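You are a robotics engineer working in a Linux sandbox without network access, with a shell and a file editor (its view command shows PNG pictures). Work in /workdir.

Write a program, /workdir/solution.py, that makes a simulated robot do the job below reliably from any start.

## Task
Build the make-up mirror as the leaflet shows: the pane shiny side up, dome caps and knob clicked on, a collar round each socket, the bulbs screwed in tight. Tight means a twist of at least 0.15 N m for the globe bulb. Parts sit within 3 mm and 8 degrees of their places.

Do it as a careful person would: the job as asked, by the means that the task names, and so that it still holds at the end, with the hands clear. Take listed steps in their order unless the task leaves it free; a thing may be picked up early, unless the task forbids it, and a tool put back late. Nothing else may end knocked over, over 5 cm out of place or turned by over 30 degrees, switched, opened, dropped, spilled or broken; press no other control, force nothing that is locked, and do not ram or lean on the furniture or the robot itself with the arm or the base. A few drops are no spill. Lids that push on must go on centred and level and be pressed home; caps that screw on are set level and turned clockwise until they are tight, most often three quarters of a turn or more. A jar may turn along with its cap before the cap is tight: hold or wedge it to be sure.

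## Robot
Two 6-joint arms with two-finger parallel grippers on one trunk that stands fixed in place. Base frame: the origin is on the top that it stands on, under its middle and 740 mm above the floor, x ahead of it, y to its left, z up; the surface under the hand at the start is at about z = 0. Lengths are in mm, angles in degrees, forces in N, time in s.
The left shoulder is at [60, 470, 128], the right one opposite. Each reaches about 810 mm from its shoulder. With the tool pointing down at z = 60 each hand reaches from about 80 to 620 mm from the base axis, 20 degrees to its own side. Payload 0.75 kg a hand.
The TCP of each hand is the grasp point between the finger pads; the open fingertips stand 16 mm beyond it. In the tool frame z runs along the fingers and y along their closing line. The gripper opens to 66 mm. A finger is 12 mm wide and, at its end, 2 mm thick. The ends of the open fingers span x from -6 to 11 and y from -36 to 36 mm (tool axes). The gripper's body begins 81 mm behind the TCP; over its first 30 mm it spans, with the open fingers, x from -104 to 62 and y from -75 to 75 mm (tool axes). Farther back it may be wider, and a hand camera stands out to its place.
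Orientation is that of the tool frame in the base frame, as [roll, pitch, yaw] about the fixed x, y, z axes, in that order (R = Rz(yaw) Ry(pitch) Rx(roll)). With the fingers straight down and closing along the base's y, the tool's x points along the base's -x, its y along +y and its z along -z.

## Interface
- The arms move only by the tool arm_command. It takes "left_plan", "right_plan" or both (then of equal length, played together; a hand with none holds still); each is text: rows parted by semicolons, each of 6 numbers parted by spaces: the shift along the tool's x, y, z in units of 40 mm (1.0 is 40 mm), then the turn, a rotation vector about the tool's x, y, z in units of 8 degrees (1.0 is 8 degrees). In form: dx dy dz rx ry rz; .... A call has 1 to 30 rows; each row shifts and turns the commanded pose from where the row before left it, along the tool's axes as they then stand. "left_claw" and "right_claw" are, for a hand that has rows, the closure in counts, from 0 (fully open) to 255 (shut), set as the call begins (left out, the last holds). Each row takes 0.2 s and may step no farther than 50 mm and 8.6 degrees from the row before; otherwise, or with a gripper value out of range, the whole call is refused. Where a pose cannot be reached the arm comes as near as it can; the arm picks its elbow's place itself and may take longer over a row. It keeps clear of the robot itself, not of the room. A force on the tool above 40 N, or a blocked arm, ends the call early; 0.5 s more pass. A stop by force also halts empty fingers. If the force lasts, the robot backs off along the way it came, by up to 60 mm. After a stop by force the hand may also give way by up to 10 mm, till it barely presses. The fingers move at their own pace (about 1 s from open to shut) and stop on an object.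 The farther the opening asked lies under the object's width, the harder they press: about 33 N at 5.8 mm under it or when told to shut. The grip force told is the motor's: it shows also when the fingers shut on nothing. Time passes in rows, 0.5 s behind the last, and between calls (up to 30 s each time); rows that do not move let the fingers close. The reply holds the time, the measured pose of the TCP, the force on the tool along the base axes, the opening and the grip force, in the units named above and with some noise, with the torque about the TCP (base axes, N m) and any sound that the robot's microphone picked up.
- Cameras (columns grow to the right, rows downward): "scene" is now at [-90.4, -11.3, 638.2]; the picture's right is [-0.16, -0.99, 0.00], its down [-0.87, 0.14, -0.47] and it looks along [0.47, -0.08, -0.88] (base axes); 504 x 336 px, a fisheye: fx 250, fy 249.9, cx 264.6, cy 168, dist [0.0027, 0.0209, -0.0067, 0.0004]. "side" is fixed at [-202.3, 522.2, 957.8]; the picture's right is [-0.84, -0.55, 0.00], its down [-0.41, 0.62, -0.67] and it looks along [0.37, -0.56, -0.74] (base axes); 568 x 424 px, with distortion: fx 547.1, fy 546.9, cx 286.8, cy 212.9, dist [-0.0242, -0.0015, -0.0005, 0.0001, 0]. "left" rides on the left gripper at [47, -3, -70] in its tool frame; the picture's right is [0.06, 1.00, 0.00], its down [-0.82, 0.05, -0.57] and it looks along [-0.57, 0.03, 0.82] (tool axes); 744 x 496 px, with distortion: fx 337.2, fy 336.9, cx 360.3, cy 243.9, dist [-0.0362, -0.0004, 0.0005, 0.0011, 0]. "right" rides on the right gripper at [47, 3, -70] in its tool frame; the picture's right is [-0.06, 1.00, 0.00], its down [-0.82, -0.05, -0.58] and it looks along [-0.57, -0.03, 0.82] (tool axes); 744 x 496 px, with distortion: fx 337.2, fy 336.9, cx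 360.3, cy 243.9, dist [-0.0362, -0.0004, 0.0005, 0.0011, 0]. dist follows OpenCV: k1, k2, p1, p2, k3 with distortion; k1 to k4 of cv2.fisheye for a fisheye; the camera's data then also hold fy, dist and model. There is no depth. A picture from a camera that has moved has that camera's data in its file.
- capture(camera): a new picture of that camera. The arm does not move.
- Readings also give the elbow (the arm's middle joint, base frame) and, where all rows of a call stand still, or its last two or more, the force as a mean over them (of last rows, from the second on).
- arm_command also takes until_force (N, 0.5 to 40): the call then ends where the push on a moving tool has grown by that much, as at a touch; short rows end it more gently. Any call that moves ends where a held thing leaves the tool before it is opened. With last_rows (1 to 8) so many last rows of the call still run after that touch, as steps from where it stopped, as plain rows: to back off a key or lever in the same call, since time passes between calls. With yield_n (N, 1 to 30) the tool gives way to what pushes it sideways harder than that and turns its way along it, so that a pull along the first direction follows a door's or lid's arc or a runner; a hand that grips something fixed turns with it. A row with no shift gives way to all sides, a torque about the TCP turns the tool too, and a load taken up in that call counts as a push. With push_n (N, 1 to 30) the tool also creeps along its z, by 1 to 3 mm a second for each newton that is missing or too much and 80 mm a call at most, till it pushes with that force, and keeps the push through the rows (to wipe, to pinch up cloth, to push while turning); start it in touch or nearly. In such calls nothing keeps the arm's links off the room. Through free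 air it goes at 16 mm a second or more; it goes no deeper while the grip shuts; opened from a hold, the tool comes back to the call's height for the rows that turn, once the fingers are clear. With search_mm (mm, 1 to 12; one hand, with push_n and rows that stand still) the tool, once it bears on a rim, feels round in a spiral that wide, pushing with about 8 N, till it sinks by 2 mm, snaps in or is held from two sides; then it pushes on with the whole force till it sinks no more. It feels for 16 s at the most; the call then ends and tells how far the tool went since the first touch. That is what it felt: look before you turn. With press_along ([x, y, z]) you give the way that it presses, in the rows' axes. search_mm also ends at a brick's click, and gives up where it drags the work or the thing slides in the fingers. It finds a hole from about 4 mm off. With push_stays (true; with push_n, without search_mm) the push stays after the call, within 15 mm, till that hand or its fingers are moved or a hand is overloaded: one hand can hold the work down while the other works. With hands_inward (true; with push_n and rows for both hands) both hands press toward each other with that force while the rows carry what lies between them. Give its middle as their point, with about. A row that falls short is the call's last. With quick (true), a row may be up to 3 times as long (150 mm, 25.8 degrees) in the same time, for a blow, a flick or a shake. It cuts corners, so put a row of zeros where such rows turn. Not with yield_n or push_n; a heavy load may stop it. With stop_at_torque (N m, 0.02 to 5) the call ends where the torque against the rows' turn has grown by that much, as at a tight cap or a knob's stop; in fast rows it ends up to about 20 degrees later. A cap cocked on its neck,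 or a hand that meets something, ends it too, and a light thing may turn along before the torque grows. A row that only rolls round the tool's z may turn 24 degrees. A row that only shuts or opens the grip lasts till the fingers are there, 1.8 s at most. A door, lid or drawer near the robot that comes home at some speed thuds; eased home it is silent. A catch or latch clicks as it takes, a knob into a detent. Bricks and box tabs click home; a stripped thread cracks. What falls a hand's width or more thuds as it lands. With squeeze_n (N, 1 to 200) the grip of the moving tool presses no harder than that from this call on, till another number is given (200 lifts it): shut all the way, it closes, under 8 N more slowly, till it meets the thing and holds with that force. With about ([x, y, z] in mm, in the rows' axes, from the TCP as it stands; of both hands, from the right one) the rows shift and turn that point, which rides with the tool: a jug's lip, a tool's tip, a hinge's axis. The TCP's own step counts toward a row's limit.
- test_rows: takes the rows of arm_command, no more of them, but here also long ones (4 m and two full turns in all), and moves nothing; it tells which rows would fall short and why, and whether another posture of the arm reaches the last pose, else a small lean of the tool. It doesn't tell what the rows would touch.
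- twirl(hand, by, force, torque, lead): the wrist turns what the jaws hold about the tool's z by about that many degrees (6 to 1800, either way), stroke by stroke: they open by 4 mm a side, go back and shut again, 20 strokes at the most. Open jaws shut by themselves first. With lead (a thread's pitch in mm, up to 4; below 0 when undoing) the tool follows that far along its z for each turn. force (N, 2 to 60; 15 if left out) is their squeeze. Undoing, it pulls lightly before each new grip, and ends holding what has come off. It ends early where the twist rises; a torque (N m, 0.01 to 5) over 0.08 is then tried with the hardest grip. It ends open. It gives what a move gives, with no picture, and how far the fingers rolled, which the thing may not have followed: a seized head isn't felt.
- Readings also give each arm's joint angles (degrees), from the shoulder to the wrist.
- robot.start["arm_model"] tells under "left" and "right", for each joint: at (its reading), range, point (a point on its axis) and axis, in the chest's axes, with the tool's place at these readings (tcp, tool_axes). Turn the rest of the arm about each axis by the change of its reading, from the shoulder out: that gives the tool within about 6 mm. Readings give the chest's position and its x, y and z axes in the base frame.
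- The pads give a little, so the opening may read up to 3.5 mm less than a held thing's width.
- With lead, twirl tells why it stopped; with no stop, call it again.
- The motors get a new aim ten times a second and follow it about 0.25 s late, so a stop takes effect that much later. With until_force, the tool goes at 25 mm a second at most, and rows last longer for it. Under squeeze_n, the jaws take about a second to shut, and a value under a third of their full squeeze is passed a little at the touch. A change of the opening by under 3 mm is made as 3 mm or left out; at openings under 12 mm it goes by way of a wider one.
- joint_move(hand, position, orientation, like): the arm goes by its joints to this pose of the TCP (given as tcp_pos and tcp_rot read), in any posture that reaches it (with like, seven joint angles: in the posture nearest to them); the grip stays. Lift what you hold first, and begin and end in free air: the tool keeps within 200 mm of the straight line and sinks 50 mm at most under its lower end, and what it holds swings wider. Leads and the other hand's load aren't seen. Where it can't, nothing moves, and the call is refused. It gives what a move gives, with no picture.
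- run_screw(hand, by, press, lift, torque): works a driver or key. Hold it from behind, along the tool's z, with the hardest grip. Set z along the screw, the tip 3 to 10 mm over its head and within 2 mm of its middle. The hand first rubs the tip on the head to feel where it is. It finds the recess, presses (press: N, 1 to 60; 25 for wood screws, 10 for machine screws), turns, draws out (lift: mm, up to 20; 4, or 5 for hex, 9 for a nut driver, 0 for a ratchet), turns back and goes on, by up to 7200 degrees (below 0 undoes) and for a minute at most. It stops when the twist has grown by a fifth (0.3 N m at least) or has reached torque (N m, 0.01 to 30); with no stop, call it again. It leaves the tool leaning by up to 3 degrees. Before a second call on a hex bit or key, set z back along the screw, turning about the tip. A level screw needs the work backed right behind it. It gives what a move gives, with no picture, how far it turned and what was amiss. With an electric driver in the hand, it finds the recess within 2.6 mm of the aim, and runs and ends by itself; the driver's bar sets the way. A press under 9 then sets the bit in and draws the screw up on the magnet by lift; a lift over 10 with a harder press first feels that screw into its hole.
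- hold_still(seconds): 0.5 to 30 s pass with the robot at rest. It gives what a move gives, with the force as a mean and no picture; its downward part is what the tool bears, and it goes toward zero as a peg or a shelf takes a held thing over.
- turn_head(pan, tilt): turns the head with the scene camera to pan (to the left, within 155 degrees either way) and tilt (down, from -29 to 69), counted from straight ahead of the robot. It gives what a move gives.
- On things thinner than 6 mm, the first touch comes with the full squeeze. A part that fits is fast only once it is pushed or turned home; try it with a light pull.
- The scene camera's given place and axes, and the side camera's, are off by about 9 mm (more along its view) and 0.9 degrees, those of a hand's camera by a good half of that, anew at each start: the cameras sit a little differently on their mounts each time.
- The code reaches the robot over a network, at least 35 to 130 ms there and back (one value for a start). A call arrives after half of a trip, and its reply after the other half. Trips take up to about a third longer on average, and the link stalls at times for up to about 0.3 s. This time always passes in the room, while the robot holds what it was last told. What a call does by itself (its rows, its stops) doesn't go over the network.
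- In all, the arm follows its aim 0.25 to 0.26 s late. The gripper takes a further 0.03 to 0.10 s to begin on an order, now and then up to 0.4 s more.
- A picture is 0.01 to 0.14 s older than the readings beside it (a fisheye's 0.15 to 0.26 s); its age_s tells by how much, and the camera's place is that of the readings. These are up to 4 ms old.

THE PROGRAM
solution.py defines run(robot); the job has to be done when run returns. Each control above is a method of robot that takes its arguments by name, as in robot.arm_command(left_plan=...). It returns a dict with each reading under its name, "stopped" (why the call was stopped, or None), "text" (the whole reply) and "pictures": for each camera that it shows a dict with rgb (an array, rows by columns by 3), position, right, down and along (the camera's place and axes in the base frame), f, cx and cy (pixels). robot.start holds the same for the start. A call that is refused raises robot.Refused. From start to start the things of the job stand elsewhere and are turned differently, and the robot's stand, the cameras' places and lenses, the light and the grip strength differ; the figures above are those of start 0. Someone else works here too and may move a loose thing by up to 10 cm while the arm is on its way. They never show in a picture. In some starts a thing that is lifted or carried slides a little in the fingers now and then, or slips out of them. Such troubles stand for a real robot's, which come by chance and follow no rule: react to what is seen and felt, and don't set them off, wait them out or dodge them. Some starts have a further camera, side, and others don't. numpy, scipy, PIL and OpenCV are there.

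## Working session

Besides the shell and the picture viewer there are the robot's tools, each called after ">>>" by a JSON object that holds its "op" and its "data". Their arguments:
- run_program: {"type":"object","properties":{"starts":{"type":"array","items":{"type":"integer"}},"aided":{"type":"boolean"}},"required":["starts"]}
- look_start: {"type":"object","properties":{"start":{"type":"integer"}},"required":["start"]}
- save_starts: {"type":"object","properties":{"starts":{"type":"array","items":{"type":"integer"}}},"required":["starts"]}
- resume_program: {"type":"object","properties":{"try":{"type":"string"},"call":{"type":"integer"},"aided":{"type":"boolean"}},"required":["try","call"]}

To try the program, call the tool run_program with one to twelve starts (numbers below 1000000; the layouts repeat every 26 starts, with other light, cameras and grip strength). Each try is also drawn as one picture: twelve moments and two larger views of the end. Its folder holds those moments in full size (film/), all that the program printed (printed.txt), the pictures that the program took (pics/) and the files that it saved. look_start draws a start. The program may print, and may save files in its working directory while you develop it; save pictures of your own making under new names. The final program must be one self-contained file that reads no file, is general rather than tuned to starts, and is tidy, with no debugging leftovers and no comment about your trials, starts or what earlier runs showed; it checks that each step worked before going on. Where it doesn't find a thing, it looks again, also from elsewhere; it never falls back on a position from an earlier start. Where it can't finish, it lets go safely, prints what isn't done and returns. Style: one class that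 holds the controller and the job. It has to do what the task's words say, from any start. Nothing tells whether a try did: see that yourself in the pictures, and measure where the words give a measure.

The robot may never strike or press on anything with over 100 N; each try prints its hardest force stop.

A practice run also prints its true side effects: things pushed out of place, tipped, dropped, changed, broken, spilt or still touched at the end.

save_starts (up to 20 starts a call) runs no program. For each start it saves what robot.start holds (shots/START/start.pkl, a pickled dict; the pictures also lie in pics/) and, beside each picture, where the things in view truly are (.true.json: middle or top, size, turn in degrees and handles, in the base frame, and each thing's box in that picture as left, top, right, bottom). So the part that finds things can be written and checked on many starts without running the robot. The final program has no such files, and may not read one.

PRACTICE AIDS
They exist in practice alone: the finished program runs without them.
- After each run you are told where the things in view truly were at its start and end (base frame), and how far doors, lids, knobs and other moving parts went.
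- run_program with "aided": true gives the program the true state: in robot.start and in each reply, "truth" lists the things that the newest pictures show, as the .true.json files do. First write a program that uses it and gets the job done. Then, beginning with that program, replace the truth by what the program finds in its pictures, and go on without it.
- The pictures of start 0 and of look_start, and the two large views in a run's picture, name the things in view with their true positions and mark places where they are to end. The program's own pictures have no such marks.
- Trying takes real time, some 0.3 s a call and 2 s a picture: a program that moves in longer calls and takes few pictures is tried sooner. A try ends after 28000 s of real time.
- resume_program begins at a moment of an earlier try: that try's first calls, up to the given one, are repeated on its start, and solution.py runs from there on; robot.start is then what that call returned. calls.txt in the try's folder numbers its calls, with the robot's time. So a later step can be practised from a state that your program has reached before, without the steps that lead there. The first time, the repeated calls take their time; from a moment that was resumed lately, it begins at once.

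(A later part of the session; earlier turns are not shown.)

```bash
cd /workdir; cat src/e_parts.py
```

```text
    # ---- Choosing grasps ----

    def best(self, arm, tools, blocks, width, back=(0, 0, 0), up=0, near=None):
        """Costs of tool poses that are reached from a pose `back` along the tool and `up`."""
        q, before = self.joints(arm, tools), self.joints(arm, lifted(tools @ shift(*back), up))
        leeway = self.leeway(arm, q)
        q[~(np.minimum(leeway, self.leeway(arm, before)) > 1).all(1) | (abs(q - before).max(1) > 50)] = np.nan
        cost = self.crowding(arm, q, blocks, width)
        before[~np.isfinite(cost)] = np.nan
        cost += self.crowding(arm, before, blocks, width) / 2 + self.unease(tools)
        strain = np.maximum(8 - leeway, 0) @ (1, 1, 1, 1, 2, 1) / 4 + abs(q[:, 3]) / 60
        strain += np.maximum(55 - q[:, 2], 0) / 9 + np.maximum(41 - q[:, 2], 0) / 2
        effort = self.effort(arm.q if near is None else near, q)
        return np.nan_to_num(cost + strain, nan=np.inf, posinf=np.inf) + effort / 4

    @staticmethod
    def grasp_poses(part, width, cramped):
        """Tool poses that hold a part between the fingertips, and the tilt of each; more where it is cramped."""
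        kind, upright, facing = part.kind, part.pose[2, 2], bearing(part.pose[:3, 2])
        headings, tilts = facing + np.arange(0, 360, 5 if cramped else 10), np.arange(-56, 57, 8)
        if kind is BULB:
            slopes = (0, -12, 12, -22, 22, -30, 30) if cramped else (0,)
            tools, tilts = tool_poses(part.pose[:3, 3], (3.8, 0, 7), headings, tilts, slopes)
            tools[:, 2, 3] += np.clip(6 - fingers_lowest(tools, width), 0, 3)
            return tools, tilts
        if abs(upright) < 0.85:
            middle = carry(part.pose, (0, 0, 9.5))
            skews, slopes = ((0, -12, 12, -24, 24), (0, -12, 12, -22, 22)) if cramped else ((0, -15, 15), (0,))
            headings = facing + np.add.outer((0, 90, 180, 270), skews).ravel()
            tools, tilts = tool_poses(middle, (3.8, 0, 11.7), headings, tilts, slopes)
            tools[:, 2, 3] += np.maximum(middle[2] - kind.radius + 1.5 - fingers_lowest(tools, width), 0)
            return tools, tilts
        foot = carry(part.pose, (0, 0, kind.height * (upright < 0)))
        tools, tilts = tool_poses(foot, (3.8, 0, 11.7), headings, tilts, (0, -10, 10) if cramped else (0,))
        tools[:, 2, 3] += foot[2] + (3 if kind is COLLAR or cramped else 4.5) - fingers_lowest(tools, width)
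        return tools, tilts

    def grasps(self, arm, part, to_fit, cramped=False):
        """The best grasp at each tilt, as records of cost, tool pose, opening and the part's pose in the tool."""
        kind = part.kind
        width = min(2 * kind.radius + (20 if not cramped else 9 if abs(part.pose[2, 2]) > 0.85 else 11), OPEN_WIDTH)
        tools, tilts = self.grasp_poses(part, width, cramped)
        grips, blocks = inv(tools) @ part.pose, self.obstacles(skip=part)
        extra, askew = abs(tilts) / (12 if kind is COLLAR else 25), abs(grips[:, 1, 2])
        if kind is BULB:
            blocks += part_blocks(BULB, part.pose)[1:]
            slant = slant_of(grips)
            extra += np.maximum(6 - fingers_lowest(tools, width), 0)
            extra[askew > (0.55 if cramped else 0.35)] = np.inf
            if to_fit or lean_of(part.pose) < 30:
                extra = abs(slant - 38) / 8 + np.maximum(slant - 46, 0) / 2 + 8 * askew
                extra[(slant < 26) | (slant > 60) | (askew > 0.35)] = np.inf
        else:
            extra += np.where(askew < 0.7, 4 * askew, 2 + 4 * np.sqrt(1 - np.minimum(askew, 1) ** 2))
            extra[to_fit & ((grips[:, 2, 2] > -0.45) | (askew > 0.7))] = np.inf
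        cost = np.full(len(tools), np.inf)
        tried = np.isfinite(extra)
        if tried.any():
            cost[tried] = extra[tried] + self.best(arm, tools[tried], blocks, width, (0, 0, -HOVER))
            cost[np.isnan(self.joints(arm, lifted(tools, 25))).any(1)] = np.inf
        picks = [np.where(tilts == tilt, cost, np.inf).argmin() for tilt in set(tilts[np.isfinite(cost)])]
        return by_cost(Record(arm=arm, part=part, cost=cost[i], tool=tools[i], width=width,
                              grip=squared(kind, grips[i])) for i in picks)

    def open_seats(self, kind):
        return [seat for seat in range(len(kind.seats))
                if not any(part.kind is kind and part.seat == seat for part in self.fitted)]

    def insertion(self, arm, part, grip, near=None):
        """The best open seat and the tool pose with the part in it; None if the arm reaches none with this grip."""
        if grip[2, 2] > -0.45 or part.kind is BULB and slant_of(grip) < BASE_IN_SIGHT:
            return None
        kind, blocks, places = part.kind, self.obstacles(skip=part), []
        edge_on = 0 if kind is BULB else 40 * max(-grip[0, 2] - 0.55, 0)  # a low camera measures part and seat badly
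        strays = self.loose_blocks(skip=part)
        for seat in self.open_seats(kind):
            point = self.on_frame(kind.seats[seat], kind.seated + THREAD_LENGTH * (kind is BULB))
            if not strays or distance_to(strays, point[None])[0] > kind.radius + 1:
                tools = placements(grip, point, 0)
                cost = self.best(arm, tools, blocks, 2 * kind.radius + 10, up=kind.entry - kind.seated + 20, near=near)
                places.append(Record(cost=cost.min() + edge_on, tool=tools[cost.argmin()], seat=seat))
        return cheapest(places)

    def direct_plan(self, arm, part, limit=np.inf):
        """The best grasp from which the same arm can fit the part; None if there is none under the limit."""
        best = None
        for grasp in self.grasps(arm, part, True)[:8]:
            if grasp.cost < limit:
                place = self.insertion(arm, part, grasp.grip, self.joints(arm, grasp.tool))
                if place and grasp.cost + place.cost < limit:
                    limit = grasp.cost + place.cost
                    best = Record(cost=limit, grasp=grasp, lay=None)
        return best

    @staticmethod
    def resting_leans(kind, grip):
        """How a part can be laid down from a grip, best first: bulbs lying, others upright, sideways or overturned."""
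        if kind is BULB:
            return [LYING_LEAN]
        return [0, 90] if grip[2, 2] < -0.62 else [90, 180]

    def resting_places(self, arm, part, lean):
        """Free places on the table where this arm may lay a part, for itself or the other arm to fit it from there."""
        kind, blocks, places = part.kind, self.obstacles(skip=part), []
        spots = np.array([(x, y, 8) for x in range(90, 600, 20) for y in range(-600, 601, 20)], float)
        room = distance_to(blocks, spots) - kind.radius
        depth, tilts = (7, (32, 44, 56)) if kind is BULB else (19.5, (0, 20, 40))
        usual = tool_poses(np.zeros(3), (3.8, 0, depth), [0], tilts)[0]
        takers = [taker for taker in self.arms if any(self.insertion(taker, part, inv(tool)) for tool in usual)]
        for taker in takers or [arm]:
            reach = np.array([norm(spots[:, :2] - each.base[:2, 3], axis=1) for each in (arm, taker)])
            awkward = np.maximum(reach - 480, 0).sum(0) / 80 + np.maximum(300 - reach, 0).sum(0) / 40
            awkward += 30 / np.maximum(room, 1) + norm(spots - self.frame[:3, 3], axis=1) / 1000
            awkward[room < 16] = np.inf
            for _ in range(7):
                if np.isfinite(awkward.min()):
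                    spot = spots[awkward.argmin()]
                    awkward[norm(spots - spot, axis=1) < 55] = np.inf
                    outward = bearing(spot - taker.base[:3, 3])
                    height = {0: 0, 180: kind.height}.get(lean, kind.radius)
                    for turn in range(90, 271, 20) if lean % 180 else (0,):
                        M = pose(spin(2, outward + turn) @ spin(1, lean), (spot[0], spot[1], height))
                        if kind is not BULB or distance_to(blocks, carry(M, [(0, 0, -32), (0, 0, -55)])).min() > 24:
                            places.append(Record(arm=taker, kind=kind, pose=M, onward=None))
        return places

    def onward_cost(self, place):
        """What it takes to fit a part from a resting place, at once or after laying it down once more."""
        plan = self.direct_plan(place.arm, place)
        if plan:
            return plan.cost
        return DEAD_END - 2 * min(len(self.grasps(place.arm, place, False)), 10)

    def laying(self, arm, part, grip, places, near=None, steeper=0):
        """The best tool pose in which to lay a held part down at one of these places; its cost includes the fitting.

        steeper: by so much a bulb stands up on its base when it is let go.
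        """
        blocks, lays = self.obstacles(skip=part), []
        for place in places:
            lean = lean_of(place.pose) - steeper
            tools = placements(grip, place.pose[:3, 3], lean)
            if 1 < lean < 179:
                turn = bearing(place.pose[:3, 2]) - bearing(tools[0, :3, :3] @ grip[:3, 2])
                tools = placements(grip, place.pose[:3, 3], lean, [turn])
            width = 2 * part.kind.radius + 10
            drop = max(1.5 - fingers_lowest(tools[0], width), 0.8 * BULB_LENGTH * np.radians(steeper))
            cost = self.best(arm, lifted(tools, drop), blocks, width, up=40, near=near) + drop ** 2 / 8
            lays.append(Record(cost=cost.min(), tool=lifted(tools[cost.argmin()], drop), place=place))
        lays = by_cost(lays)
        known, self.loose = self.loose, [other for other in self.loose if other is not part]
        for lay in lays:
            if lay.place.onward is None:
                lay.place.onward = self.onward_cost(lay.place)
            lay.cost += lay.place.onward
        self.loose = known
        return cheapest(lays)

    def relay_plan(self, parts, cramped):
        """The best way to move a part to where an arm can take it and fit it."""
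        plans, places = [], {}
        for part in parts:
            for arm in self.arms:
                for grasp in self.grasps(arm, part, False, cramped)[:6 if part.pose[2, 2] > 0.85 else 15]:
                    for lean in self.resting_leans(part.kind, grasp.grip)[:1 + cramped]:
                        if grasp.cost + RELAY_COST < min((plan.cost for plan in plans), default=np.inf):
                            key = arm.name, lean
                            places[key] = places.get(key) or self.resting_places(arm, part, lean)
                            lay = self.laying(arm, part, grasp.grip, places[key], self.joints(arm, grasp.tool))
                            if lay:
                                plans.append(Record(cost=grasp.cost + lay.cost + RELAY_COST, grasp=grasp, lay=lay))
        return cheapest(plans)

    def plan(self, kind):
        """Which part of a kind to take next and how, and where to lay it down if it has to change hands or grips.

        Parts on or beside the frame come first, since what is fitted later would be in the way of taking them.
        None if no part can be taken where it lies.
        """
        parts = self.lying_about(kind)
        if not parts:
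            raise RuntimeError("a %s is not to be found" % kind.name)
        away = distance_to([block(self.frame, FRAME_HALF, 200)], np.array([part.pose[:3, 3] for part in parts]))
        for reach in 0, 90 if kind is BULB else 0, np.inf:
            group, best = [part for part, distance in zip(parts, away) if distance < reach], None
            for part, arm in itertools.product(group, self.arms):
                best = self.direct_plan(arm, part, best.cost if best else np.inf) or best
            if best is None or best.cost > RELAY_COST + 6:
                best = cheapest([plan for plan in (best, self.relay_plan(group, False)) if plan])
            best = best or self.relay_plan(group, True)
            if best and (best.cost < 16 or reach == np.inf):
                return best
        return None

    def hooks(self, arm, part):
        """Tool poses with one tip of the open fingers in an upright collar."""
        blocks, hooks = self.obstacles(skip=part), []
        mouth = carry(part.pose, (0, 0, COLLAR.height - HOOK_DEPTH))
        for side, short, (x, tilts) in itertools.product((-1, 1), (0, 5), ((8.8, range(65)), (-1, range(-52, 0, 2)))):
            tip = np.array([x, side * (OPEN_WIDTH / 2 + 7), 15.5 + short])
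            tools, tilts = tool_poses(mouth, tip, range(0, 360, 2), tilts)
            cost = self.best(arm, tools, blocks, OPEN_WIDTH, up=30) + abs(tilts) / 12 + short
            hooks += [Record(arm=arm, tip=tip, tool=tools[i], width=OPEN_WIDTH, slack=8, cost=cost[i])
                      for i in np.argsort(cost)[:3] if cost[i] < np.inf]
        return hooks

    def shoves(self, arm, part, direction):
        """Tool poses with the fingertips low behind a part, best side by side and a little apart."""
        kind, middle, tip, shoves = part.kind, self.middle(part), np.array([3.8, 0, 13.5]), []
        for width, slack in itertools.product((kind.radius, 0), (7, 14, 45)):
            behind = middle - (kind.radius + 5 + slack) * direction
            tools, tilts = tool_poses(behind, tip, bearing(direction) + np.arange(0, 360, 30), range(-56, 57, 8))
            tools[:, 2, 3] += middle[2] - kind.radius * 0.7 - fingers_lowest(tools, width)
            cost = self.best(arm, tools, self.obstacles(), width, up=40) + abs(tilts) / 25 + slack / 20
            cost += 4 * abs(tools[:, :3, 1] @ direction) if width else 3
            cost[tools[:, :3, 2] @ direction < -0.4] = np.inf
            shoves += [Record(arm=arm, tip=tip, tool=tools[i], width=width, slack=slack, cost=cost[i])
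                       for i in np.argsort(cost)[:5] if cost[i] < np.inf]
        return shoves

    def drag_plans(self, part, length):
        """Ways to pull or push a part this far, to where it can be taken."""
        kind, blocks, plans = part.kind, self.obstacles(skip=part), []
        hookable = kind is COLLAR and lean_of(part.pose) < 15
        hooks = [hook for arm in self.arms if hookable for hook in self.hooks(arm, part)]
        for direction in ring(1, (0, 0, 0), 12) @ self.frame[:3, :3].T:
            way = np.outer(np.linspace(0.2, 1, 5), direction)
            moved = Record(kind=kind, pose=pose(at=length * direction) @ part.pose)
            free = distance_to(blocks, self.middle(part) + length * way).min() > 0.6 * kind.radius
            grasp = cheapest(grasp for arm in self.arms if free for grasp in self.grasps(arm, moved, False, True))
            if grasp is None:
                continue
            for start in hooks + [shove for arm in self.arms for shove in self.shoves(arm, part, direction)]:
                plan = Record(**vars(start), part=part, moved=moved, way=(length + start.slack) * direction)
                tools = pose(at=(length + start.slack) * way) @ start.tool
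                plan.cost += self.best(start.arm, tools, blocks, start.width, up=30).max() + grasp.cost
                plan.cost += 6 * max(direction @ -start.tool[:3, 2], 0)  # a tip that is drawn backward may ride up
                plans.append(plan)
        return plans

    # ---- Handling the small parts ----

    def track(self, view, kind, starts, spread, pivot=None):
        """The best fit of a part from several starts, trying no more once one fits well."""
        tries = []
        for start in starts:
            tries.append(self.fit_part(view, kind, start, spread, pivot))
            if tries[-1].share > 0.8:
                break
        return best_fit(tries)

    def find_again(self, view, part):
        """The record of a loose part, renewed from a close view."""
        kind, part.doubt = part.kind, np.inf
        self.observe(view)
        for new in self.loose:
            if new.kind is kind and new.doubt < 500 and norm((new.pose - part.pose)[:3, 3]) < 25:
                return new
        if any(other is part for other in self.loose):
            if kind is BULB:
                seen = self.fit_bulb(view, part.pose[:3, 3])
            else:
                starts = [pose(at=step * view.pose[:3, 1]) @ part.pose for step in (0, 3, -3)]
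                seen = self.track(view, kind, starts, (4, 4, 2, 5, 5, 0))
            if seen.share > 0.6 and seen.whole > 0.4:
                part.pose, part.doubt = seen.pose, 500
                return part
        self.forget(part)
        raise RuntimeError("the %s is no longer where it was" % kind.name)

    def close_in(self, plan, start, width):
        """Look at a plan's part from this pose near it; gives the part and the plan's tool pose as they are then.

        The tool pose is None if the part lies otherwise than the plan had it.
        """
        arm, planned = plan.arm, plan.part.pose
        self.park(self.other(arm))
        self.travel(arm, self.joints(arm, start), width)
        part = self.find_again(self.look(arm), plan.part)
        tool = pose(at=(part.pose - planned)[:3, 3]) @ plan.tool
        crowding = self.crowding(arm, self.joints(arm, tool[None]), self.obstacles(skip=part), width, margin=0)[0]
        return part, tool if crowding < np.inf and part.pose[:3, 2] @ planned[:3, 2] > np.cos(np.radians(9)) else None

    def drag_out(self, parts):
        """Pull or push one of these parts, which no grasp reaches, into the open."""
        for length in 47, 100, 160:
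            plan = cheapest(plan for part in parts for plan in self.drag_plans(part, length))
            if plan:
                break
        else:
            raise RuntimeError("no way is found to take a %s and fit it" % parts[0].kind.name)
        arm, part, tool, hooked = plan.arm, plan.part, plan.tool, plan.width == OPEN_WIDTH
        if hooked:
            part, tool = self.close_in(plan, lifted(tool, 30), plan.width)
        else:
            self.park(self.other(arm))
            self.travel(arm, self.joints(arm, lifted(tool, 40)), plan.width)
        if tool is not None:
            self.settle(arm, lifted(tool, 12), plan.tip, 2, 3)
            self.settle(arm, lifted(tool, 2), plan.tip, 2, 1.5)
            if hooked:
                self.press(arm, 1.5, 6)
            self.glide(arm, pose(at=plan.way) @ self.tool(arm), pace=0.15)
            self.rise(arm, 40)
            part.pose, part.doubt = plan.moved.pose, 1000
            self.glance(arm, self.middle(part), 260)

    def pick(self, grasp):
        """Look at the part from close by, take it and lift it; false if it lies otherwise than the plan had it."""
        arm, kind, width = grasp.arm, grasp.part.kind, grasp.width
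        part, tool = self.close_in(grasp, grasp.tool @ shift(0, 0, -HOVER), width)
        if tool is None:
            return False
        point = carry(inv(tool), part.pose[:3, 3])
        try:
            self.settle(arm, tool @ shift(0, 0, -20), point, 2.5, 4)
            self.settle(arm, tool, point, *((1.8, 3) if kind is BULB else (1.3, 1.3)))
            held = Record(kind=kind, grip=squared(kind, inv(self.tool(arm)) @ part.pose), origin=part.pose, tries=0)
            self.set_fingers(arm, 0, squeeze_n=FULL_SQUEEZE)
            self.forget(part)
            if not self.holds(arm, span(kind, held.grip)):
                raise RuntimeError("the fingers closed to %.0f mm, not on the %s" % (arm.width, kind.name))
        except RuntimeError:
            self.set_fingers(arm, width)
            self.glide(arm, tool @ shift(0, 0, -HOVER))  # going straight up might scoop the part
            raise
        arm.held = held
        self.rise(arm, 55)
        return True

    @staticmethod
    def holds(arm, size=None):
        """Whether the fingers have stopped on a thing of this size, or else on what the hand is taken to hold."""
        size = size or span(arm.held.kind, arm.held.grip)
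        return abs(arm.width - size + 1.5) < min(size / 2, 4.5)

    def measure_grip(self, arm, view):
        """Find how the held part lies in the fingers now; gives the pieces of its body."""
        kind = arm.held.kind
        if not self.holds(arm):
            raise RuntimeError("the %s has slipped out" % kind.name)
        start = view.tool @ arm.held.grip
        pivot = pose(view.tool[:3, :3], centre(kind, start))
        slides = [(0, 0, 0), (0, 0, 4), (4, 0, 0), (-4, 0, 0), (0, 12, 0), (0, -12, 0), (0, 0, -4), (0, 0, 8)]
        drops = [(0, 0)] + [(-4, 5), (4, 5)] * (kind is BULB)
        slides += [(x, turn, z) for x, z in drops for turn in (25, -25, 40, -40, 60, -60)]
        starts = [pivot @ pose(spin(1, turn), (x, 0, z)) @ inv(pivot) @ start for x, turn, z in slides]
        spread = (3, 0.7, 3, 6, 10, 6) if kind is BULB else (2, 0.5, 2, 1, 4, 0)
        seen = self.righted(view, self.track(view, kind, starts, spread, pivot), spread, pivot)
        if seen.share < 0.5:
            raise RuntimeError("the %s is not seen well in the fingers" % kind.name)
        arm.held.grip = inv(view.tool) @ seen.pose
        if kind is BULB and abs(slant_of(arm.held.grip)) < BASE_IN_SIGHT:  # the base is somewhere behind the globe
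            arm.held.grip = pose(spin(1, 165), arm.held.grip[:3, 3])
        return self.bodies(view, kind, seen.pose)

    def aim(self, arm, place):
        """Measure both the frame and the grip over a seat, and give the tool pose with the part at the seat's entry."""
        kind, view = arm.held.kind, self.look(arm)
        frame = self.measure_frame(view, self.measure_grip(arm, view))
        R = turn_onto(place.tool[:3, :3] @ arm.held.grip[:3, 2], frame[:3, 2]) @ place.tool[:3, :3]
        return pose(R, carry(frame, np.r_[kind.seats[place.seat], kind.entry]) - R @ arm.held.grip[:3, 3])

    def let_go(self, arm):
        self.set_fingers(arm, 2 * arm.held.kind.radius + 12)
        arm.held = None
        self.rise(arm, HOVER)

    def click(self, arm, point):
        """Push down harder and harder until a snap is heard, and let up again.

        Each joint is led by just what it gives, so that the tool neither leans nor pushes sideways.
        """
        leads = forward(arm.q - np.outer(CLICK_FORCES, joint_give(arm.q + arm.offset, point)))[0]
        lowest, step = carry(self.tool(arm), point)[2] - 6, 0
        while not self.snapped and step + 1 < len(leads) and carry(self.tool(arm), point)[2] > lowest:
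            if self.command(arm, rows_between(leads[step:step + 2]) + [np.zeros(6)] * 2)["stopped"]:
                return
            step += 1
        self.command(arm, rows_between(leads[step::-1]) + [np.zeros(6)])

    def hover(self, arm, tool):
        """Joint angles with the held part over its seat, drawn back so that it hides little of the seat."""
        kind, grip = arm.held.kind, arm.held.grip
        above = lifted(tool, kind.entry + 20 - (tool @ grip)[2, 3])
        back = -unit(above[:3, 0] * (1, 1, 0)) * kind.radius * (kind is not BULB)
        q = self.joints(arm, pose(at=np.outer((1, 0.5, 0), back)) @ above)
        free = np.isfinite(self.crowding(arm, q, self.obstacles(), arm.width))
        return q[free.argmax() if free.any() else -1]

    def insert(self, arm, place):
        """Feel the held part into its seat and let go of it; caps and the knob are pressed until they click.

        A part that has turned in the fingers is kept for a new plan.
        """
        kind = arm.held.kind
        bottom, clicks = kind.seated + THREAD_LENGTH * (kind is BULB), kind is CAP or kind is KNOB
        entry = place.tool
        for _ in range(2):
            self.travel(arm, self.hover(arm, entry))
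            entry = self.aim(arm, place)
            turn = norm(untwist(inv(entry) @ self.tool(arm))[3:])
            if turn > 10:
                return
            if turn < 4:
                break

        def offset():
            return (self.load_pose(arm) - entry @ arm.held.grip)[:3, 3]

        def sinks(force, rows, **options):
            self.press(arm, force, rows, **options)
            if bottom + 3 < kind.entry + offset()[2] < kind.entry - 2.5:
                self.press(arm, 4, 12)
            return kind.entry + offset()[2] < kind.engaged

        self.snapped = False
        ahead = -unit(entry[:3, 0] * (1, 1, 0))
        stretch = 2.5 if kind is BULB else 1  # how far off a bulb's base is from the camera is hard to see
        for step in PECKS @ [stretch * ahead, spin(2, 90) @ ahead]:
            aimed = pose(at=step) @ entry
            self.glide(arm, lifted(aimed, 9))
            self.settle(arm, lifted(aimed, 1.8), arm.held.grip[:3, 3], 0.5, 1)
            self.glide(arm, lifted(aimed, -2), pace=0.05)
            if sinks(3, 8):
                break
        else:
            if kind is not BULB:
                sinks(4, 5, search_mm=4)
        entered = kind.entry + offset()[2] < kind.engaged and norm(offset()[:2]) < (5 if clicks else 9)
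        if entered and clicks:
            self.click(arm, arm.held.grip[:3, 3])
        if not self.snapped and (not entered or clicks and norm(offset()[:2]) > 4):
            raise RuntimeError("the %s does not enter its seat" % kind.name)
        part = self.note_fitted(kind, place.seat, bottom)
        self.let_go(arm)
        part.done = clicks and self.snapped
        if kind is not BULB and not part.done:
            self.inspect(arm, self.look(arm), part)

    def inspect(self, arm, view, part):
        """See how a part lies that was left at its seat. It is done, or gets pressed home, or counts as loose again."""
        kind = part.kind
        frame = self.measure_frame(view, self.bodies(view, kind, self.seat_pose(part)))
        home = frame @ shift(*kind.seats[part.seat], kind.seated)
        traces = partial(body_traces, kind=kind)
        seen = best_fit([fit(view, traces, lifted(home, up), (0.5, 0.5, 2, 1, 1, 0), (6, 4, 3, 2)) for up in (0, 3, 6)])
        off = carry(inv(home), seen.pose[:3, 3]) if seen.share > 0.6 and seen.count > 15 else np.full(3, np.inf)
        part.tries += 1
        if norm(off[:2]) < 2.5 and lean_of(seen.pose) < 6:
            if off[2] < 2.5 and (kind is COLLAR or part.tries > 2):
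                part.done = True
                return
            if kind is not COLLAR and off[2] < kind.engaged - kind.seated + 1 and part.tries < 3:
                return self.push_home(arm, part, carry(home, (0, 0, off[2] + kind.height)))
        leans = [pose(spin(2, yaw) @ spin(1, lean)) for lean in (15, 30) for yaw in range(0, 360, 45)]
        starts = [lifted(home, up) @ shift(0, 0, 8) @ M @ shift(0, 0, -8) for M in [np.eye(4)] + leans
                  for up in np.linspace(0, kind.entry - kind.seated, 3)]
        seen = self.track(view, kind, starts, (3, 3, 3, 6, 6, 0))
        if seen.share > 0.65 and seen.whole > 0.4:
            self.loose.append(Record(kind=kind, pose=seen.pose, doubt=500))
        elif part.tries < 4 and overlap(view, home, kind, (view.masks[kind.colour] - 0.3) * (view.hidden == 0)) >= 0:
            raise RuntimeError("it is not clear whether the %s is home" % kind.name)
        self.unfit(part)
        raise RuntimeError("the %s is not home in its seat" % kind.name)

    def note_fitted(self, kind, seat, height):
        self.fitted.append(Record(kind=kind, seat=seat, height=height, done=False, tries=0))
        return self.fitted[-1]

    def unfit(self, part):
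        self.fitted = [other for other in self.fitted if other is not part]

    def push_home(self, arm, part, top):
        """Press on the top of a cap or the knob with the shut fingertips."""
        tip = FINGER_CORNERS.mean(0)
        tools, tilts = tool_poses(top + (0, 0, 3), tip, range(0, 360, 15), range(-24, 37, 6))
        cost = self.best(arm, tools, self.obstacles(skip=part), 0, up=20) + abs(tilts) / 6
        if cost.min() == np.inf:
            raise RuntimeError("the %s cannot be pressed from above" % part.kind.name)
        tool = tools[cost.argmin()]
        lowest = min(FINGER_CORNERS * (1, 0, 1), key=lambda corner: tool[2, :3] @ corner)
        tool = tool @ pose(at=tip - lowest)
        self.snapped = False
        self.travel(arm, self.joints(arm, lifted(tool, 20)), 0)
        self.settle(arm, tool, lowest, 0.7, 1.5)
        self.press(arm, 3, 4)
        self.click(arm, lowest)
        part.done = self.snapped
        self.rise(arm, 30)

    def laying_held(self, arm, places):
        for steeper in (0, 14, 28) if arm.held.kind is BULB else (0,):
            lay = self.laying(arm, arm.held, arm.held.grip, places, steeper=steeper)
            if lay:
                return lay
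        return None

    def lay_down(self, arm, lay):
        """Set the held part down on the table, once the place is seen to be free and the grip to be fit for it."""
        kind, target = arm.held.kind, lay.place.pose
        self.travel(arm, self.joints(arm, lifted(lay.tool, 40)))
        view = self.look(arm)
        self.observe(self.hiding(view, self.measure_grip(arm, view), 6))
        lay = self.laying_held(arm, [lay.place])
        if lay is None or distance_to(self.obstacles(), target[None, :3, 3])[0] < kind.radius + 6:
            raise RuntimeError("the %s cannot be laid down here" % kind.name)
        self.travel(arm, self.joints(arm, lifted(lay.tool, 25)))
        self.settle(arm, lifted(lay.tool, 7), arm.held.grip[:3, 3], 3, 2)
        self.press(arm, 1.5, 6)
        laid = pose(target[:3, :3], np.r_[self.load_pose(arm)[:2, 3], target[2, 3]])
        self.loose.append(Record(kind=kind, pose=laid, doubt=1000))
        self.let_go(arm)
        self.observe(self.look(arm))
```

```bash
cd /workdir; cat src/d_seeing.py
```

```text
    # ---- Looking ----

    def capture(self, camera):
        picture = self.robot.capture(camera=camera)["pictures"][camera]
        if camera not in self.casts:
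            self.casts[camera] = colour_cast(picture)
        return make_view(picture, self.casts[camera], camera_pose(picture))

    def look(self, arm, margin=2):
        """A view from a hand's camera at its true pose, with the fingers marked as hiding what lies behind."""
        view = self.capture(arm.name)
        view.tool = self.tool(arm)
        view.pose = view.tool @ arm.mount
        for piece in finger_pieces(arm.width):
            paint(view, view.hidden, carry(view.tool, piece), margin)
        return view

    @staticmethod
    def hiding(view, bodies, margin=2):
        """The same view, with these bodies hiding what lies behind them too."""
        masked = Record(**vars(view))
        masked.hidden = view.hidden.copy()
        for points in bodies:
            paint(view, masked.hidden, points, margin)
        return masked

    def view_options(self, arm, point, distances, downward):
        """Free joint angles at which the camera sees a point, clear of the fingers, about this steeply."""
        aim, tilts = spin(0, 20) @ (0, 0, 1), 75 - np.array(downward)
        options = [tool_poses(point, carry(arm.mount, aim * distance), range(0, 360, 15), tilts)[0]
                   for distance in distances]
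        q = self.joints(arm, np.concatenate(options))
        q = q[~np.isnan(q).any(1)]
        blocks = self.obstacles() + self.arm_blocks(self.other(arm))
        return q[self.gaps(arm, q, blocks, OPEN_WIDTH, arm.held).min(1) > 30] if len(q) else q

    def look_at(self, arm, point, distance, downward=(90, 80, 70, 60, 50, 40), turn=None):
        """Look at a point as steeply as the arm can, with the wrist about as it is or turned to `turn`."""
        near = arm.q if turn is None else np.r_[arm.q[:5], turn]
        for angle in downward:
            q = self.view_options(arm, point, [distance], [angle])
            if len(q):
                cost = self.effort(near, q) + self.unease(self.tool(arm, q))
                self.travel(arm, q[cost.argmin()], OPEN_WIDTH if arm.held is None else None)
                return self.look(arm)
        raise RuntimeError("the %s camera cannot be brought to look at %s" % (arm.name, np.round(point)))

    def find_frame(self, view):
        """Search a scene view for the frame; the standoffs, or its last pose, tell which way round it lies."""
        found, score = search_from_above(view, view.masks["pink"], BOARD_TOP, BOARD_HALF, range(-90, 90, 3))
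        if score < 0.35:
            return None
        ways = [found, found @ pose(spin(2, 180))]
        if self.frame is not None:
            return max(ways, key=lambda M: M[:3, 0] @ self.frame[:3, 0])
        ways = [fit(view, partial(frame_traces, bare=False), M, (10, 10, 0, 0, 0, 3), (4, 3, 2)).pose for M in ways]
        dots = np.vstack([ring(4, np.r_[stud, 42], 6) for stud in STUDS])
        return min(ways, key=lambda M: sample(view.masks["pink"], project(view, dots, M)[None]).mean())

    def find_large_things(self):
        """Find the frame, the leaflet, the rack and the pane with the scene camera."""
        for pan, tilt in (0, 58), (-25, 55), (25, 55), (0, 45), (0, 68):
            self.read(self.robot.turn_head(pan=pan, tilt=tilt))
            view = self.capture("scene")
            frame = self.find_frame(view)
            if frame is not None:
                break
        else:
            raise RuntimeError("the frame is not to be seen")
        self.frame = frame
        view = self.hiding(view, map(block_points, self.frame_blocks()[:1] + self.base_blocks()), 1)
        other, wood = 1 - 2 * view.masks["green"], view.masks["wood"] - view.masks["green"]
        spread, reaches = (15, 15, 0, 0, 0, 4), (6, 4, 3, 2, 2)
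        self.leaflet = fit(view, leaflet_traces, self.find_leaflet(view, other), spread, reaches).pose
        view = self.hiding(view, [carry(self.leaflet, leaflet_face([-1, 1], [0, LEAFLET_TOP]))], 1)
        rack, score = search_from_above(view, wood, RACK_TOP, RACK_HALF, range(-90, 90, 5))
        self.rack = fit(view, rack_traces, rack, spread, reaches).pose if score > 0.7 else None
        view = self.hiding(view, map(block_points, self.rack_blocks()), 1)
        pane, score = search_from_above(view, other, REST_TOP + PANE_THICKNESS, PANE_HALF, range(-90, 90, 4))
        self.pane = self.rest = lifted(pane, REST_TOP) if score > 0.8 else None

    @staticmethod
    def find_leaflet(view, other):
        """The pose of the leaflet's foot: a leaning sheet with the table beside it and in front of it."""
        other = cv2.GaussianBlur(other * (view.hidden == 0), (0, 0), 1)
        heights, foot = [15, 40, 65, 90], np.linspace(-0.9, 0.9, 8)
        inside = np.vstack([leaflet_face([-0.95, 0.95], heights), leaflet_face(foot, [15])])
        outside = np.vstack([leaflet_face([-1.05, 1.05], heights), leaflet_face(foot, [-4])])
        x, y, yaw = all_of(range(400, 680, 7), range(-400, 400, 7), range(-8, 9, 4))
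        poses = pose(spin(2, yaw), np.c_[x, y, 0 * x])
        score = (sample(other, project(view, inside, poses)) - sample(other, project(view, outside, poses))).mean(1)
        return poses[score.argmax()]

    def fit_frame(self, view, start, spread, reaches, bodies=()):
        """Fit the frame to a hand camera's view, leaving out what the pane, the bulbs and these bodies hide."""
        bodies = list(bodies) + [block_points(obstacle) for obstacle in self.pane_blocks()]
        bodies += self.fitted_bodies(view, [BULB])
        return fit(self.hiding(view, bodies), partial(frame_traces, bare=not self.pane_fitted), start, spread, reaches)

    def sight_frame(self, view):
        """Fit the frame to a view in which it may lie far from where it is expected."""
        moved = search_from_above(view, view.masks["pink"] - view.masks["green"], BOARD_TOP, BOARD_HALF,
                                  bearing(self.frame[:3, 0]) + np.arange(-45, 46, 5))[0]
        starts = search_frame(view, self.frame, (15,) * 3 + (4,) * 3), search_frame(view, moved, (12,) * 3 + (2.5,) * 3)
        return best_fit([self.fit_frame(view, start, (30, 30, 30, 6, 6, 6), (12, 8, 5, 3, 2, 2)) for start in starts])

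    def measure_frame(self, view, bodies=()):
        """The frame's pose as this view has it, if it shows enough of it. The pose that is kept follows."""
        seen = self.fit_frame(view, self.frame, (1.5, 1.5, 0.6, 0.15, 0.15, 0.4), (12, 7, 4, 2, 2), bodies)
        if seen.count > 14 and seen.share > 0.5 and (seen.count > 120 or norm((seen.pose - self.frame)[:2, 3]) < 6):
            self.place_frame(seen.pose)
            return seen.pose
        if seen.visible > 45:
            self.frame_in_doubt = True
            raise RuntimeError("the frame is not where it was")
        return self.frame

    def find_frame_again(self, arm):
        self.park(self.other(arm))
        seen = self.sight_frame(self.look_at(arm, self.on_frame((0, 0), BOARD_TOP), 380))
        if seen.count < 80 or seen.share < 0.55:
            raise RuntimeError("the frame is not to be seen")
        self.place_frame(seen.pose)
        self.frame_in_doubt = False

    def place_frame(self, M):
        self.frame = flat(M)
        if self.pane_fitted:
            self.pane = self.frame @ shift(*PANE_SEAT, STANDOFF_TOP)

    @staticmethod
    def bodies(view, kind, M):
        return [carry(M, piece) for piece in part_pieces(view, M, kind)]

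    def fitted_bodies(self, view, kinds):
        parts = [part for part in self.fitted for kind in kinds if part.kind is kind]
        return [body for part in parts for body in self.bodies(view, part.kind, self.seat_pose(part))]

    # ---- Calibration ----

    def calibrate(self, arm):
        """Fit the arm's shoulder, joint zeros and camera mount to pictures of the frame and of its own fingertips."""
        middle = self.on_frame((0, 0), BOARD_TOP)
        options = self.view_options(arm, middle, (290, 350, 410), range(50, 100, 8))
        options = options[self.tool(arm, options)[:, 2, 3] > 170]
        chosen = [options[self.effort(arm.q, options).argmin()]]
        while len(chosen) < 12:
            apart = norm((options[:, None] - np.array(chosen)) * (3, 2.5, 2, 1, 1.2, 0.5), axis=2)
            chosen.append(options[apart.min(1).argmax()])
        first = sorted(chosen[:6], key=lambda q: q[5] * np.sign(np.mean(np.array(chosen[:6])[:, 5]) - arm.q[5]))
        shots, brightest = [], 0
        for q in first + chosen[6:]:
            try:
                self.travel(arm, q, OPEN_WIDTH)
            except RuntimeError as trouble:
                print(trouble)
            view = self.look(arm, margin=30)
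            brightest = np.maximum(brightest, view.image.mean(2))
            seen = self.sight_frame(view)
            if seen.count > 150 and seen.share > 0.75:
                shots.append((arm.q, self.frame @ inv(seen.pose) @ view.pose))
                corners = finger_corners(brightest) if len(shots) >= 6 else None
                if self.adjust(arm, shots, view, corners) and corners is not None:
                    arm.calibrated = True
                    return
        raise RuntimeError("the %s arm could not be calibrated" % arm.name)

    def adjust(self, arm, shots, view, corners):
        """Set the arm's model from (joint readings, true camera pose) pairs; true if it explains them."""
        q, cameras = (np.array(column) for column in zip(*shots))
        spread = np.array([12, 12, 3, 1, 1, 1.5] + [3] * 5 + [3, 3, 5, 0.5, 0.5, 0.5])

        def misfit(x):
            x = x * spread
            arm.base, arm.offset = arm.shoulder @ twist(x[:6]), np.r_[0, x[6:11]]
            arm.mount = arm.read_mount @ twist(x[11:])
            off = untwist(inv(self.tool(arm, q)) @ cameras @ inv(arm.mount)) * (2.5, 2.5, 2.5, 14, 14, 14)
            tips = [] if corners is None else 3 * (pixels(view, carry(inv(arm.mount), FINGER_CORNERS)) - corners)
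            return np.r_[off.ravel(), np.ravel(tips)]

        x = solve(misfit, np.zeros(len(spread)), 3)
        x = solve(misfit, x, 4, scale=np.where(np.arange(len(misfit(x))) < 6 * len(q), 3, np.inf))
        off = abs(misfit(x))
        explained = off[:6 * len(q)].reshape(-1, 6).max(1) < 5
        return explained.sum() >= max(6, len(q) - 2) and off[6 * len(q):].max(initial=0) < 6 and abs(x[:2]).max() < 4

    # ---- Finding the loose parts ----

    def observe(self, view, anywhere=False):
        """Bring what is known of the loose things up to date with a hand camera's view.

        Parts are looked for on the table and in the rack; with `anywhere`, missing ones also on the frame and the pane.
        """
        self.rack = self.follow(view, rack_traces, self.rack)
        self.leaflet = self.follow(view, leaflet_traces, self.leaflet)
        if self.pane_fitted:
            self.rest = self.follow(view, rest_traces, self.rest)
        known = [carry(self.leaflet, leaflet_face([-1, 1], [0, 80, 160, LEAFLET_TOP]))]
        known += map(block_points, self.base_blocks() + self.mast_blocks())
        for_bulbs = self.hiding(view, known + self.fitted_bodies(view, [BULB]))
        everywhere = self.hiding(for_bulbs, self.fitted_bodies(view, (CAP, KNOB, COLLAR)))
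        off_pane = self.hiding(everywhere, map(block_points, self.pane_blocks()))
        found = self.spot_bulbs(off_pane)
        bulbs = [body for bulb in found for body in self.bodies(view, BULB, bulb.pose)]
        table = self.hiding(off_pane, [*bulbs, *map(block_points, self.frame_blocks() + self.rack_blocks())])
        found += self.spot_small_parts(table, (CAP, KNOB, COLLAR))
        for part in list(self.loose):
            middle = project(view, ring(part.kind.radius * 0.75, self.middle(part), 12))
            exposed = in_view(off_pane if part.kind is BULB else table, middle).all()
            near = self.range_of(view, part.pose) < 450
            if exposed and near and sample(view.masks[part.kind.colour], middle[None]).mean() < 0.1:
                self.forget(part)
        for new in found:
            self.remember(view, new)
        if anywhere:
            border = self.hiding(everywhere, bulbs + [block_points(edge) for edge in self.frame_blocks()[1:5]], 0)
            for kind in self.missing():
                found = self.spot_bulbs(for_bulbs, True) if kind is BULB else self.spot_small_parts(border, [kind])
                for new in sorted(found, key=lambda seen: -seen.whole):
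                    if self.lacks(kind):
                        self.remember(view, new)

    def remember(self, view, new):
        """Keep the sighting of a part, unless a much better one of that place is known.

        A part that sits in its seat may be fast there, so it does not count as loose.
        """
        kind, middle = new.kind, self.middle(new)
        same = [part for part in self.loose if norm(self.middle(part) - middle) < kind.radius + 12]
        for old in same:
            if old.kind is kind is not BULB and old.pose[:3, 2] @ new.pose[:3, 2] < -0.7:
                as_before = pose(at=middle - self.middle(old)) @ old.pose
                again = self.fit_part(view, kind, as_before, (3, 3, 1, 0, 0, 5), pose(at=middle))
                new = again if again.share > new.share - 0.08 else new
        new = self.righted(view, new, (3, 3, 1, 0, 0, 5), pose(at=middle))
        x, y, height = carry(inv(self.frame), new.pose[:3, 3])
        for seat in self.open_seats(kind) if lean_of(new.pose) < 15 and height < kind.engaged + 3 else []:
            if norm(kind.seats[seat] - (x, y)) < kind.radius / 2:
                self.note_fitted(kind, seat, height)
                return
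        new.doubt = self.range_of(view, new.pose) / new.whole ** 2
        if all(new.doubt < max(part.doubt, 400) for part in same):
            self.loose = [part for part in self.loose if all(part is not old for old in same)] + [new]

    def righted(self, view, seen, spread, pivot):
        """A cap or the knob has much the same outline end for end: take the way round that the dark bore tells."""
        kind, facing = seen.kind, unit(view.pose[:3, 3] - self.middle(seen)) @ seen.pose[:3, 2]
        if kind is COLLAR or kind is BULB or abs(facing) < 0.55 or self.range_of(view, seen.pose) > 300:
            return seen
        turned = self.fit_part(view, kind, seen.pose @ pose(spin(1, 180), (0, 0, kind.height)), spread, pivot)
        bore_first, top_first = (turned, seen) if facing > 0 else (seen, turned)
        middles = np.array([[(x, y, 0)] for x in range(-3, 4) for y in range(-3, 4)])
        inside, around = (project(view, middles + ring(radius, (0, 0, 0), 12), bore_first.pose) for radius in (2, 5.5))
        shade = (sample(view.masks["bright"], inside) / sample(view.masks["bright"], around)).max(1).min()
        chosen = bore_first if shade < 0.87 else top_first
        return chosen if chosen.share > 0.55 and in_view(view, inside.reshape(-1, 2)).all() else seen

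    def forget(self, part):
        self.loose = [other for other in self.loose if other is not part]

    @staticmethod
    def follow(view, traces_of, M):
        """A better pose of the rack, the rest or the leaflet, if the view shows it well."""
        if M is None or carry(inv(view.pose), M[:3, 3])[2] < 80:
            return M
        seen = fit(view, traces_of, M, (5, 5, 0, 0, 0, 1), (14, 9, 5, 3, 2))
        return seen.pose if seen.share > 0.8 and seen.count > (20 if norm((seen.pose - M)[:3, 3]) < 5 else 35) else M

    @staticmethod
    def middle(part):
        return centre(part.kind, part.pose)

    @staticmethod
    def range_of(view, M):
        return norm(M[:3, 3] - view.pose[:3, 3])

    def resting_points(self, view, pixel, height):
        """The points that a pixel may show, if they are this high over the table or over something on it."""
        ray, points = sight(view, pixel), []
        for level in (0, RACK_TOP, BOARD_TOP, SOCKET_TOP, STANDOFF_TOP + PANE_THICKNESS) if ray[2] < -0.45 else []:
            point = view.pose[:3, 3] + ray * (level + height - view.pose[2, 3]) / ray[2]
            if -90 < point[0] < 780 and abs(point[1]) < 820 and level in self.ground(point):
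                points.append(point)
        return points

    def spot_small_parts(self, view, kinds):
        found = []
        for kind in kinds:
            mask = ((view.masks[kind.colour] > 0.5) & (view.hidden == 0)).astype(np.uint8)
            mask = cv2.morphologyEx(mask, cv2.MORPH_OPEN, np.ones((3, 3), np.uint8))
            for outline in cv2.findContours(mask, cv2.RETR_EXTERNAL, cv2.CHAIN_APPROX_SIMPLE)[0]:
                blob, tries = cv2.moments(cv2.convexHull(outline)), []
                if blob["m00"] < 50:
                    continue
                pixel = blob["m10"] / blob["m00"], blob["m01"] / blob["m00"]
                for point in self.resting_points(view, pixel, kind.height / 2):
                    M = pose(at=point - (0, 0, kind.height / 2))
                    hull = cv2.convexHull(project(view, part_pieces(view, M, kind)[0], M).astype(np.float32))
                    if 0.45 < blob["m00"] / cv2.contourArea(hull) < (1.5 if point[2] < STANDOFF_TOP else 2.2):
                        tries.append(self.fit_resting(view, kind, point))
                seen = best_fit(tries)
                if seen.share > 0.7 and seen.whole > 0.5:
                    found.append(seen)
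        return found

    def fit_part(self, view, kind, start, spread, pivot=None):
        reach = np.clip(1400 / self.range_of(view, start), 3, 12)
        seen = fit(view, partial(part_traces, kind=kind), start, spread, (reach, reach * 0.6, 3, 2), pivot)
        seen.kind = kind
        return seen

    def fit_resting(self, view, kind, middle):
        """Fit a small part whose middle would be here if it stood upright; it may have fallen on its side or top."""
        centring = shift(0, 0, -kind.height / 2)
        upright = self.fit_part(view, kind, pose(at=middle) @ centring, (6, 6, 1, 0, 0, 0))
        if upright.share > (0.72 if kind is COLLAR else 0.88):
            return upright
        raised = middle + (0, 0, kind.radius - kind.height / 2)
        ways = [pose(spin(2, yaw) @ spin(1, 90), raised) @ centring for yaw in range(0, 360, 20)]
        tries = [self.fit_part(view, kind, start, (6, 6, 1, 0, 0, 10), pose(at=raised)) for start in ways]
        if kind is CAP:
            tries.append(self.fit_part(view, kind, pose(spin(1, 180), middle) @ centring, (6, 6, 1, 0, 0, 0)))
        tipped = best_fit(tries)
        return tipped if tipped.share > max(upright.share + 0.15, 0.8) else upright

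    def spot_bulbs(self, view, anywhere=False):
        white = ((view.masks["white"] > 0.5) & (view.hidden == 0)).astype(np.uint8)
        depth = cv2.distanceTransform(np.pad(white, 1), cv2.DIST_L2, 5)[1:-1, 1:-1]
        peaks = (depth > 7) & (depth >= cv2.dilate(depth, np.ones((15, 15), np.uint8)))
        found = []
        for row, column in sorted(zip(*np.nonzero(peaks)), key=lambda peak: -depth[peak])[:40]:
            points = self.resting_points(view, (column, row), BULB.radius)
            points += [point for point in self.resting_points(view, (column, row), 45) if point[2] > 45]
            globes = []
            for point in points:
                size = BULB.radius * view.focal[0] / carry(inv(view.pose), point)[2]
                new = all(norm(point - bulb.pose[:3, 3]) > 35 for bulb in found)
                if new and 0.7 < depth[row, column] / size < 1.25 and (anywhere or max(self.ground(point)) < BOARD_TOP):
                    reaches = size / 3 + 2, size / 6 + 2, 3, 2
                    globes.append(fit(view, body_traces, pose(at=point), (10, 10, 10, 0, 0, 0), reaches))
            globe = best_fit(globes)
            if globe.share > 0.45 and globe.whole > 0.28:
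                seen = self.fit_bulb(view, globe.pose[:3, 3])
                clear = seen.share > (0.6 if globe.whole > 0.4 and globe.share > 0.5 else 0.78) and seen.whole > 0.45
                if clear and all(norm((seen.pose - bulb.pose)[:3, 3]) > 35 for bulb in found):
                    found.append(seen)
        return found

    def fit_bulb(self, view, middle):
        """Fit a bulb about a globe: it lies, rests on something, stands in the rack, or stands or leans in a socket."""
        background = view.masks["green"] + view.masks["pink"]
        bulb = np.maximum(2 * view.masks["white"] - 1, -background - 0.2) * (view.hidden == 0)
        ray, ground, tries = unit(middle - view.pose[:3, 3]), self.ground(middle)[0], []
        doubt = 0.1 * norm(middle - view.pose[:3, 3]) + 5
        start = self.in_socket(middle)
        if lean_of(start) < 35 and norm(start[:3, 3] - middle) < doubt:
            tries.append(self.fit_part(view, BULB, start, (4, 4, 2, 2, 2, 0), start))
        rests = [(level + BULB.radius, lean) for level in {0, ground} for lean in (LYING_LEAN, 100)]
        for height, lean in rests + [(RACK_TOP + 42, 0)] * (ground == RACK_TOP):
            point = middle + ray * (height - middle[2]) / ray[2]
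            if norm(point - middle) < doubt:
                ways = [pose(spin(2, yaw) @ spin(1, lean), point) for yaw in range(0, 360 if lean else 1, 15)]
                start = max(ways, key=lambda M: overlap(view, M, BULB, bulb))
                ways = [pose(spin(2, yaw) @ start[:3, :3], point) for yaw in (0, -5, 5)]
                start = max(ways, key=lambda M: overlap(view, M, BULB, bulb))
                tries.append(self.fit_part(view, BULB, start, (4, 4, 2, 12, 4, 0), start))
                tries[-1].count *= 0.9 if lean > 90 else 1
        return best_fit(tries)

    def in_socket(self, middle):
        """The pose of a bulb that has its base in the nearest socket and its globe toward this point."""
        feet = np.array([self.on_frame(socket, SOCKET_TOP - THREAD_LENGTH) for socket in SOCKETS])
        foot = feet[norm(feet - middle, axis=1).argmin()]
        return pose(turn_onto(np.array([0, 0, 1]), unit(middle - foot)), foot) @ shift(0, 0, BULB_LENGTH)

    def lying_about(self, kind):
        return [part for part in self.loose if part.kind is kind]

    def lacks(self, kind):
        """Whether fewer parts of a kind are known than the mirror needs."""
        known = self.loose + self.fitted + [arm.held for arm in self.arms if arm.held]
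        return sum(part.kind is kind for part in known) < len(kind.seats)

    def missing(self):
        return [kind for kind in KINDS if self.lacks(kind)]

    def survey(self, arm, anywhere=False, turn=None):
        """Look over this arm's half of the table, until all parts are known."""
        for x, y in (620, 330), (450, 450), (270, 520), (230, 250), (60, 200), (150, -40), (520, 60), (80, 640):
            if self.missing():
                self.glance(arm, np.array([x, y * arm.side, 0]), 400 if turn is None else 330, anywhere, turn)

    def look_closer(self, parts):
        for part in parts:
            self.glance(self.nearest_arm(part.pose[:3, 3]), self.middle(part), 220)

    def glance(self, arm, point, distance, anywhere=False, turn=None):
        try:
            self.park(self.other(arm))
            self.observe(self.look_at(arm, point, distance, turn=turn), anywhere)
        except RuntimeError as trouble:
            print(trouble)
```

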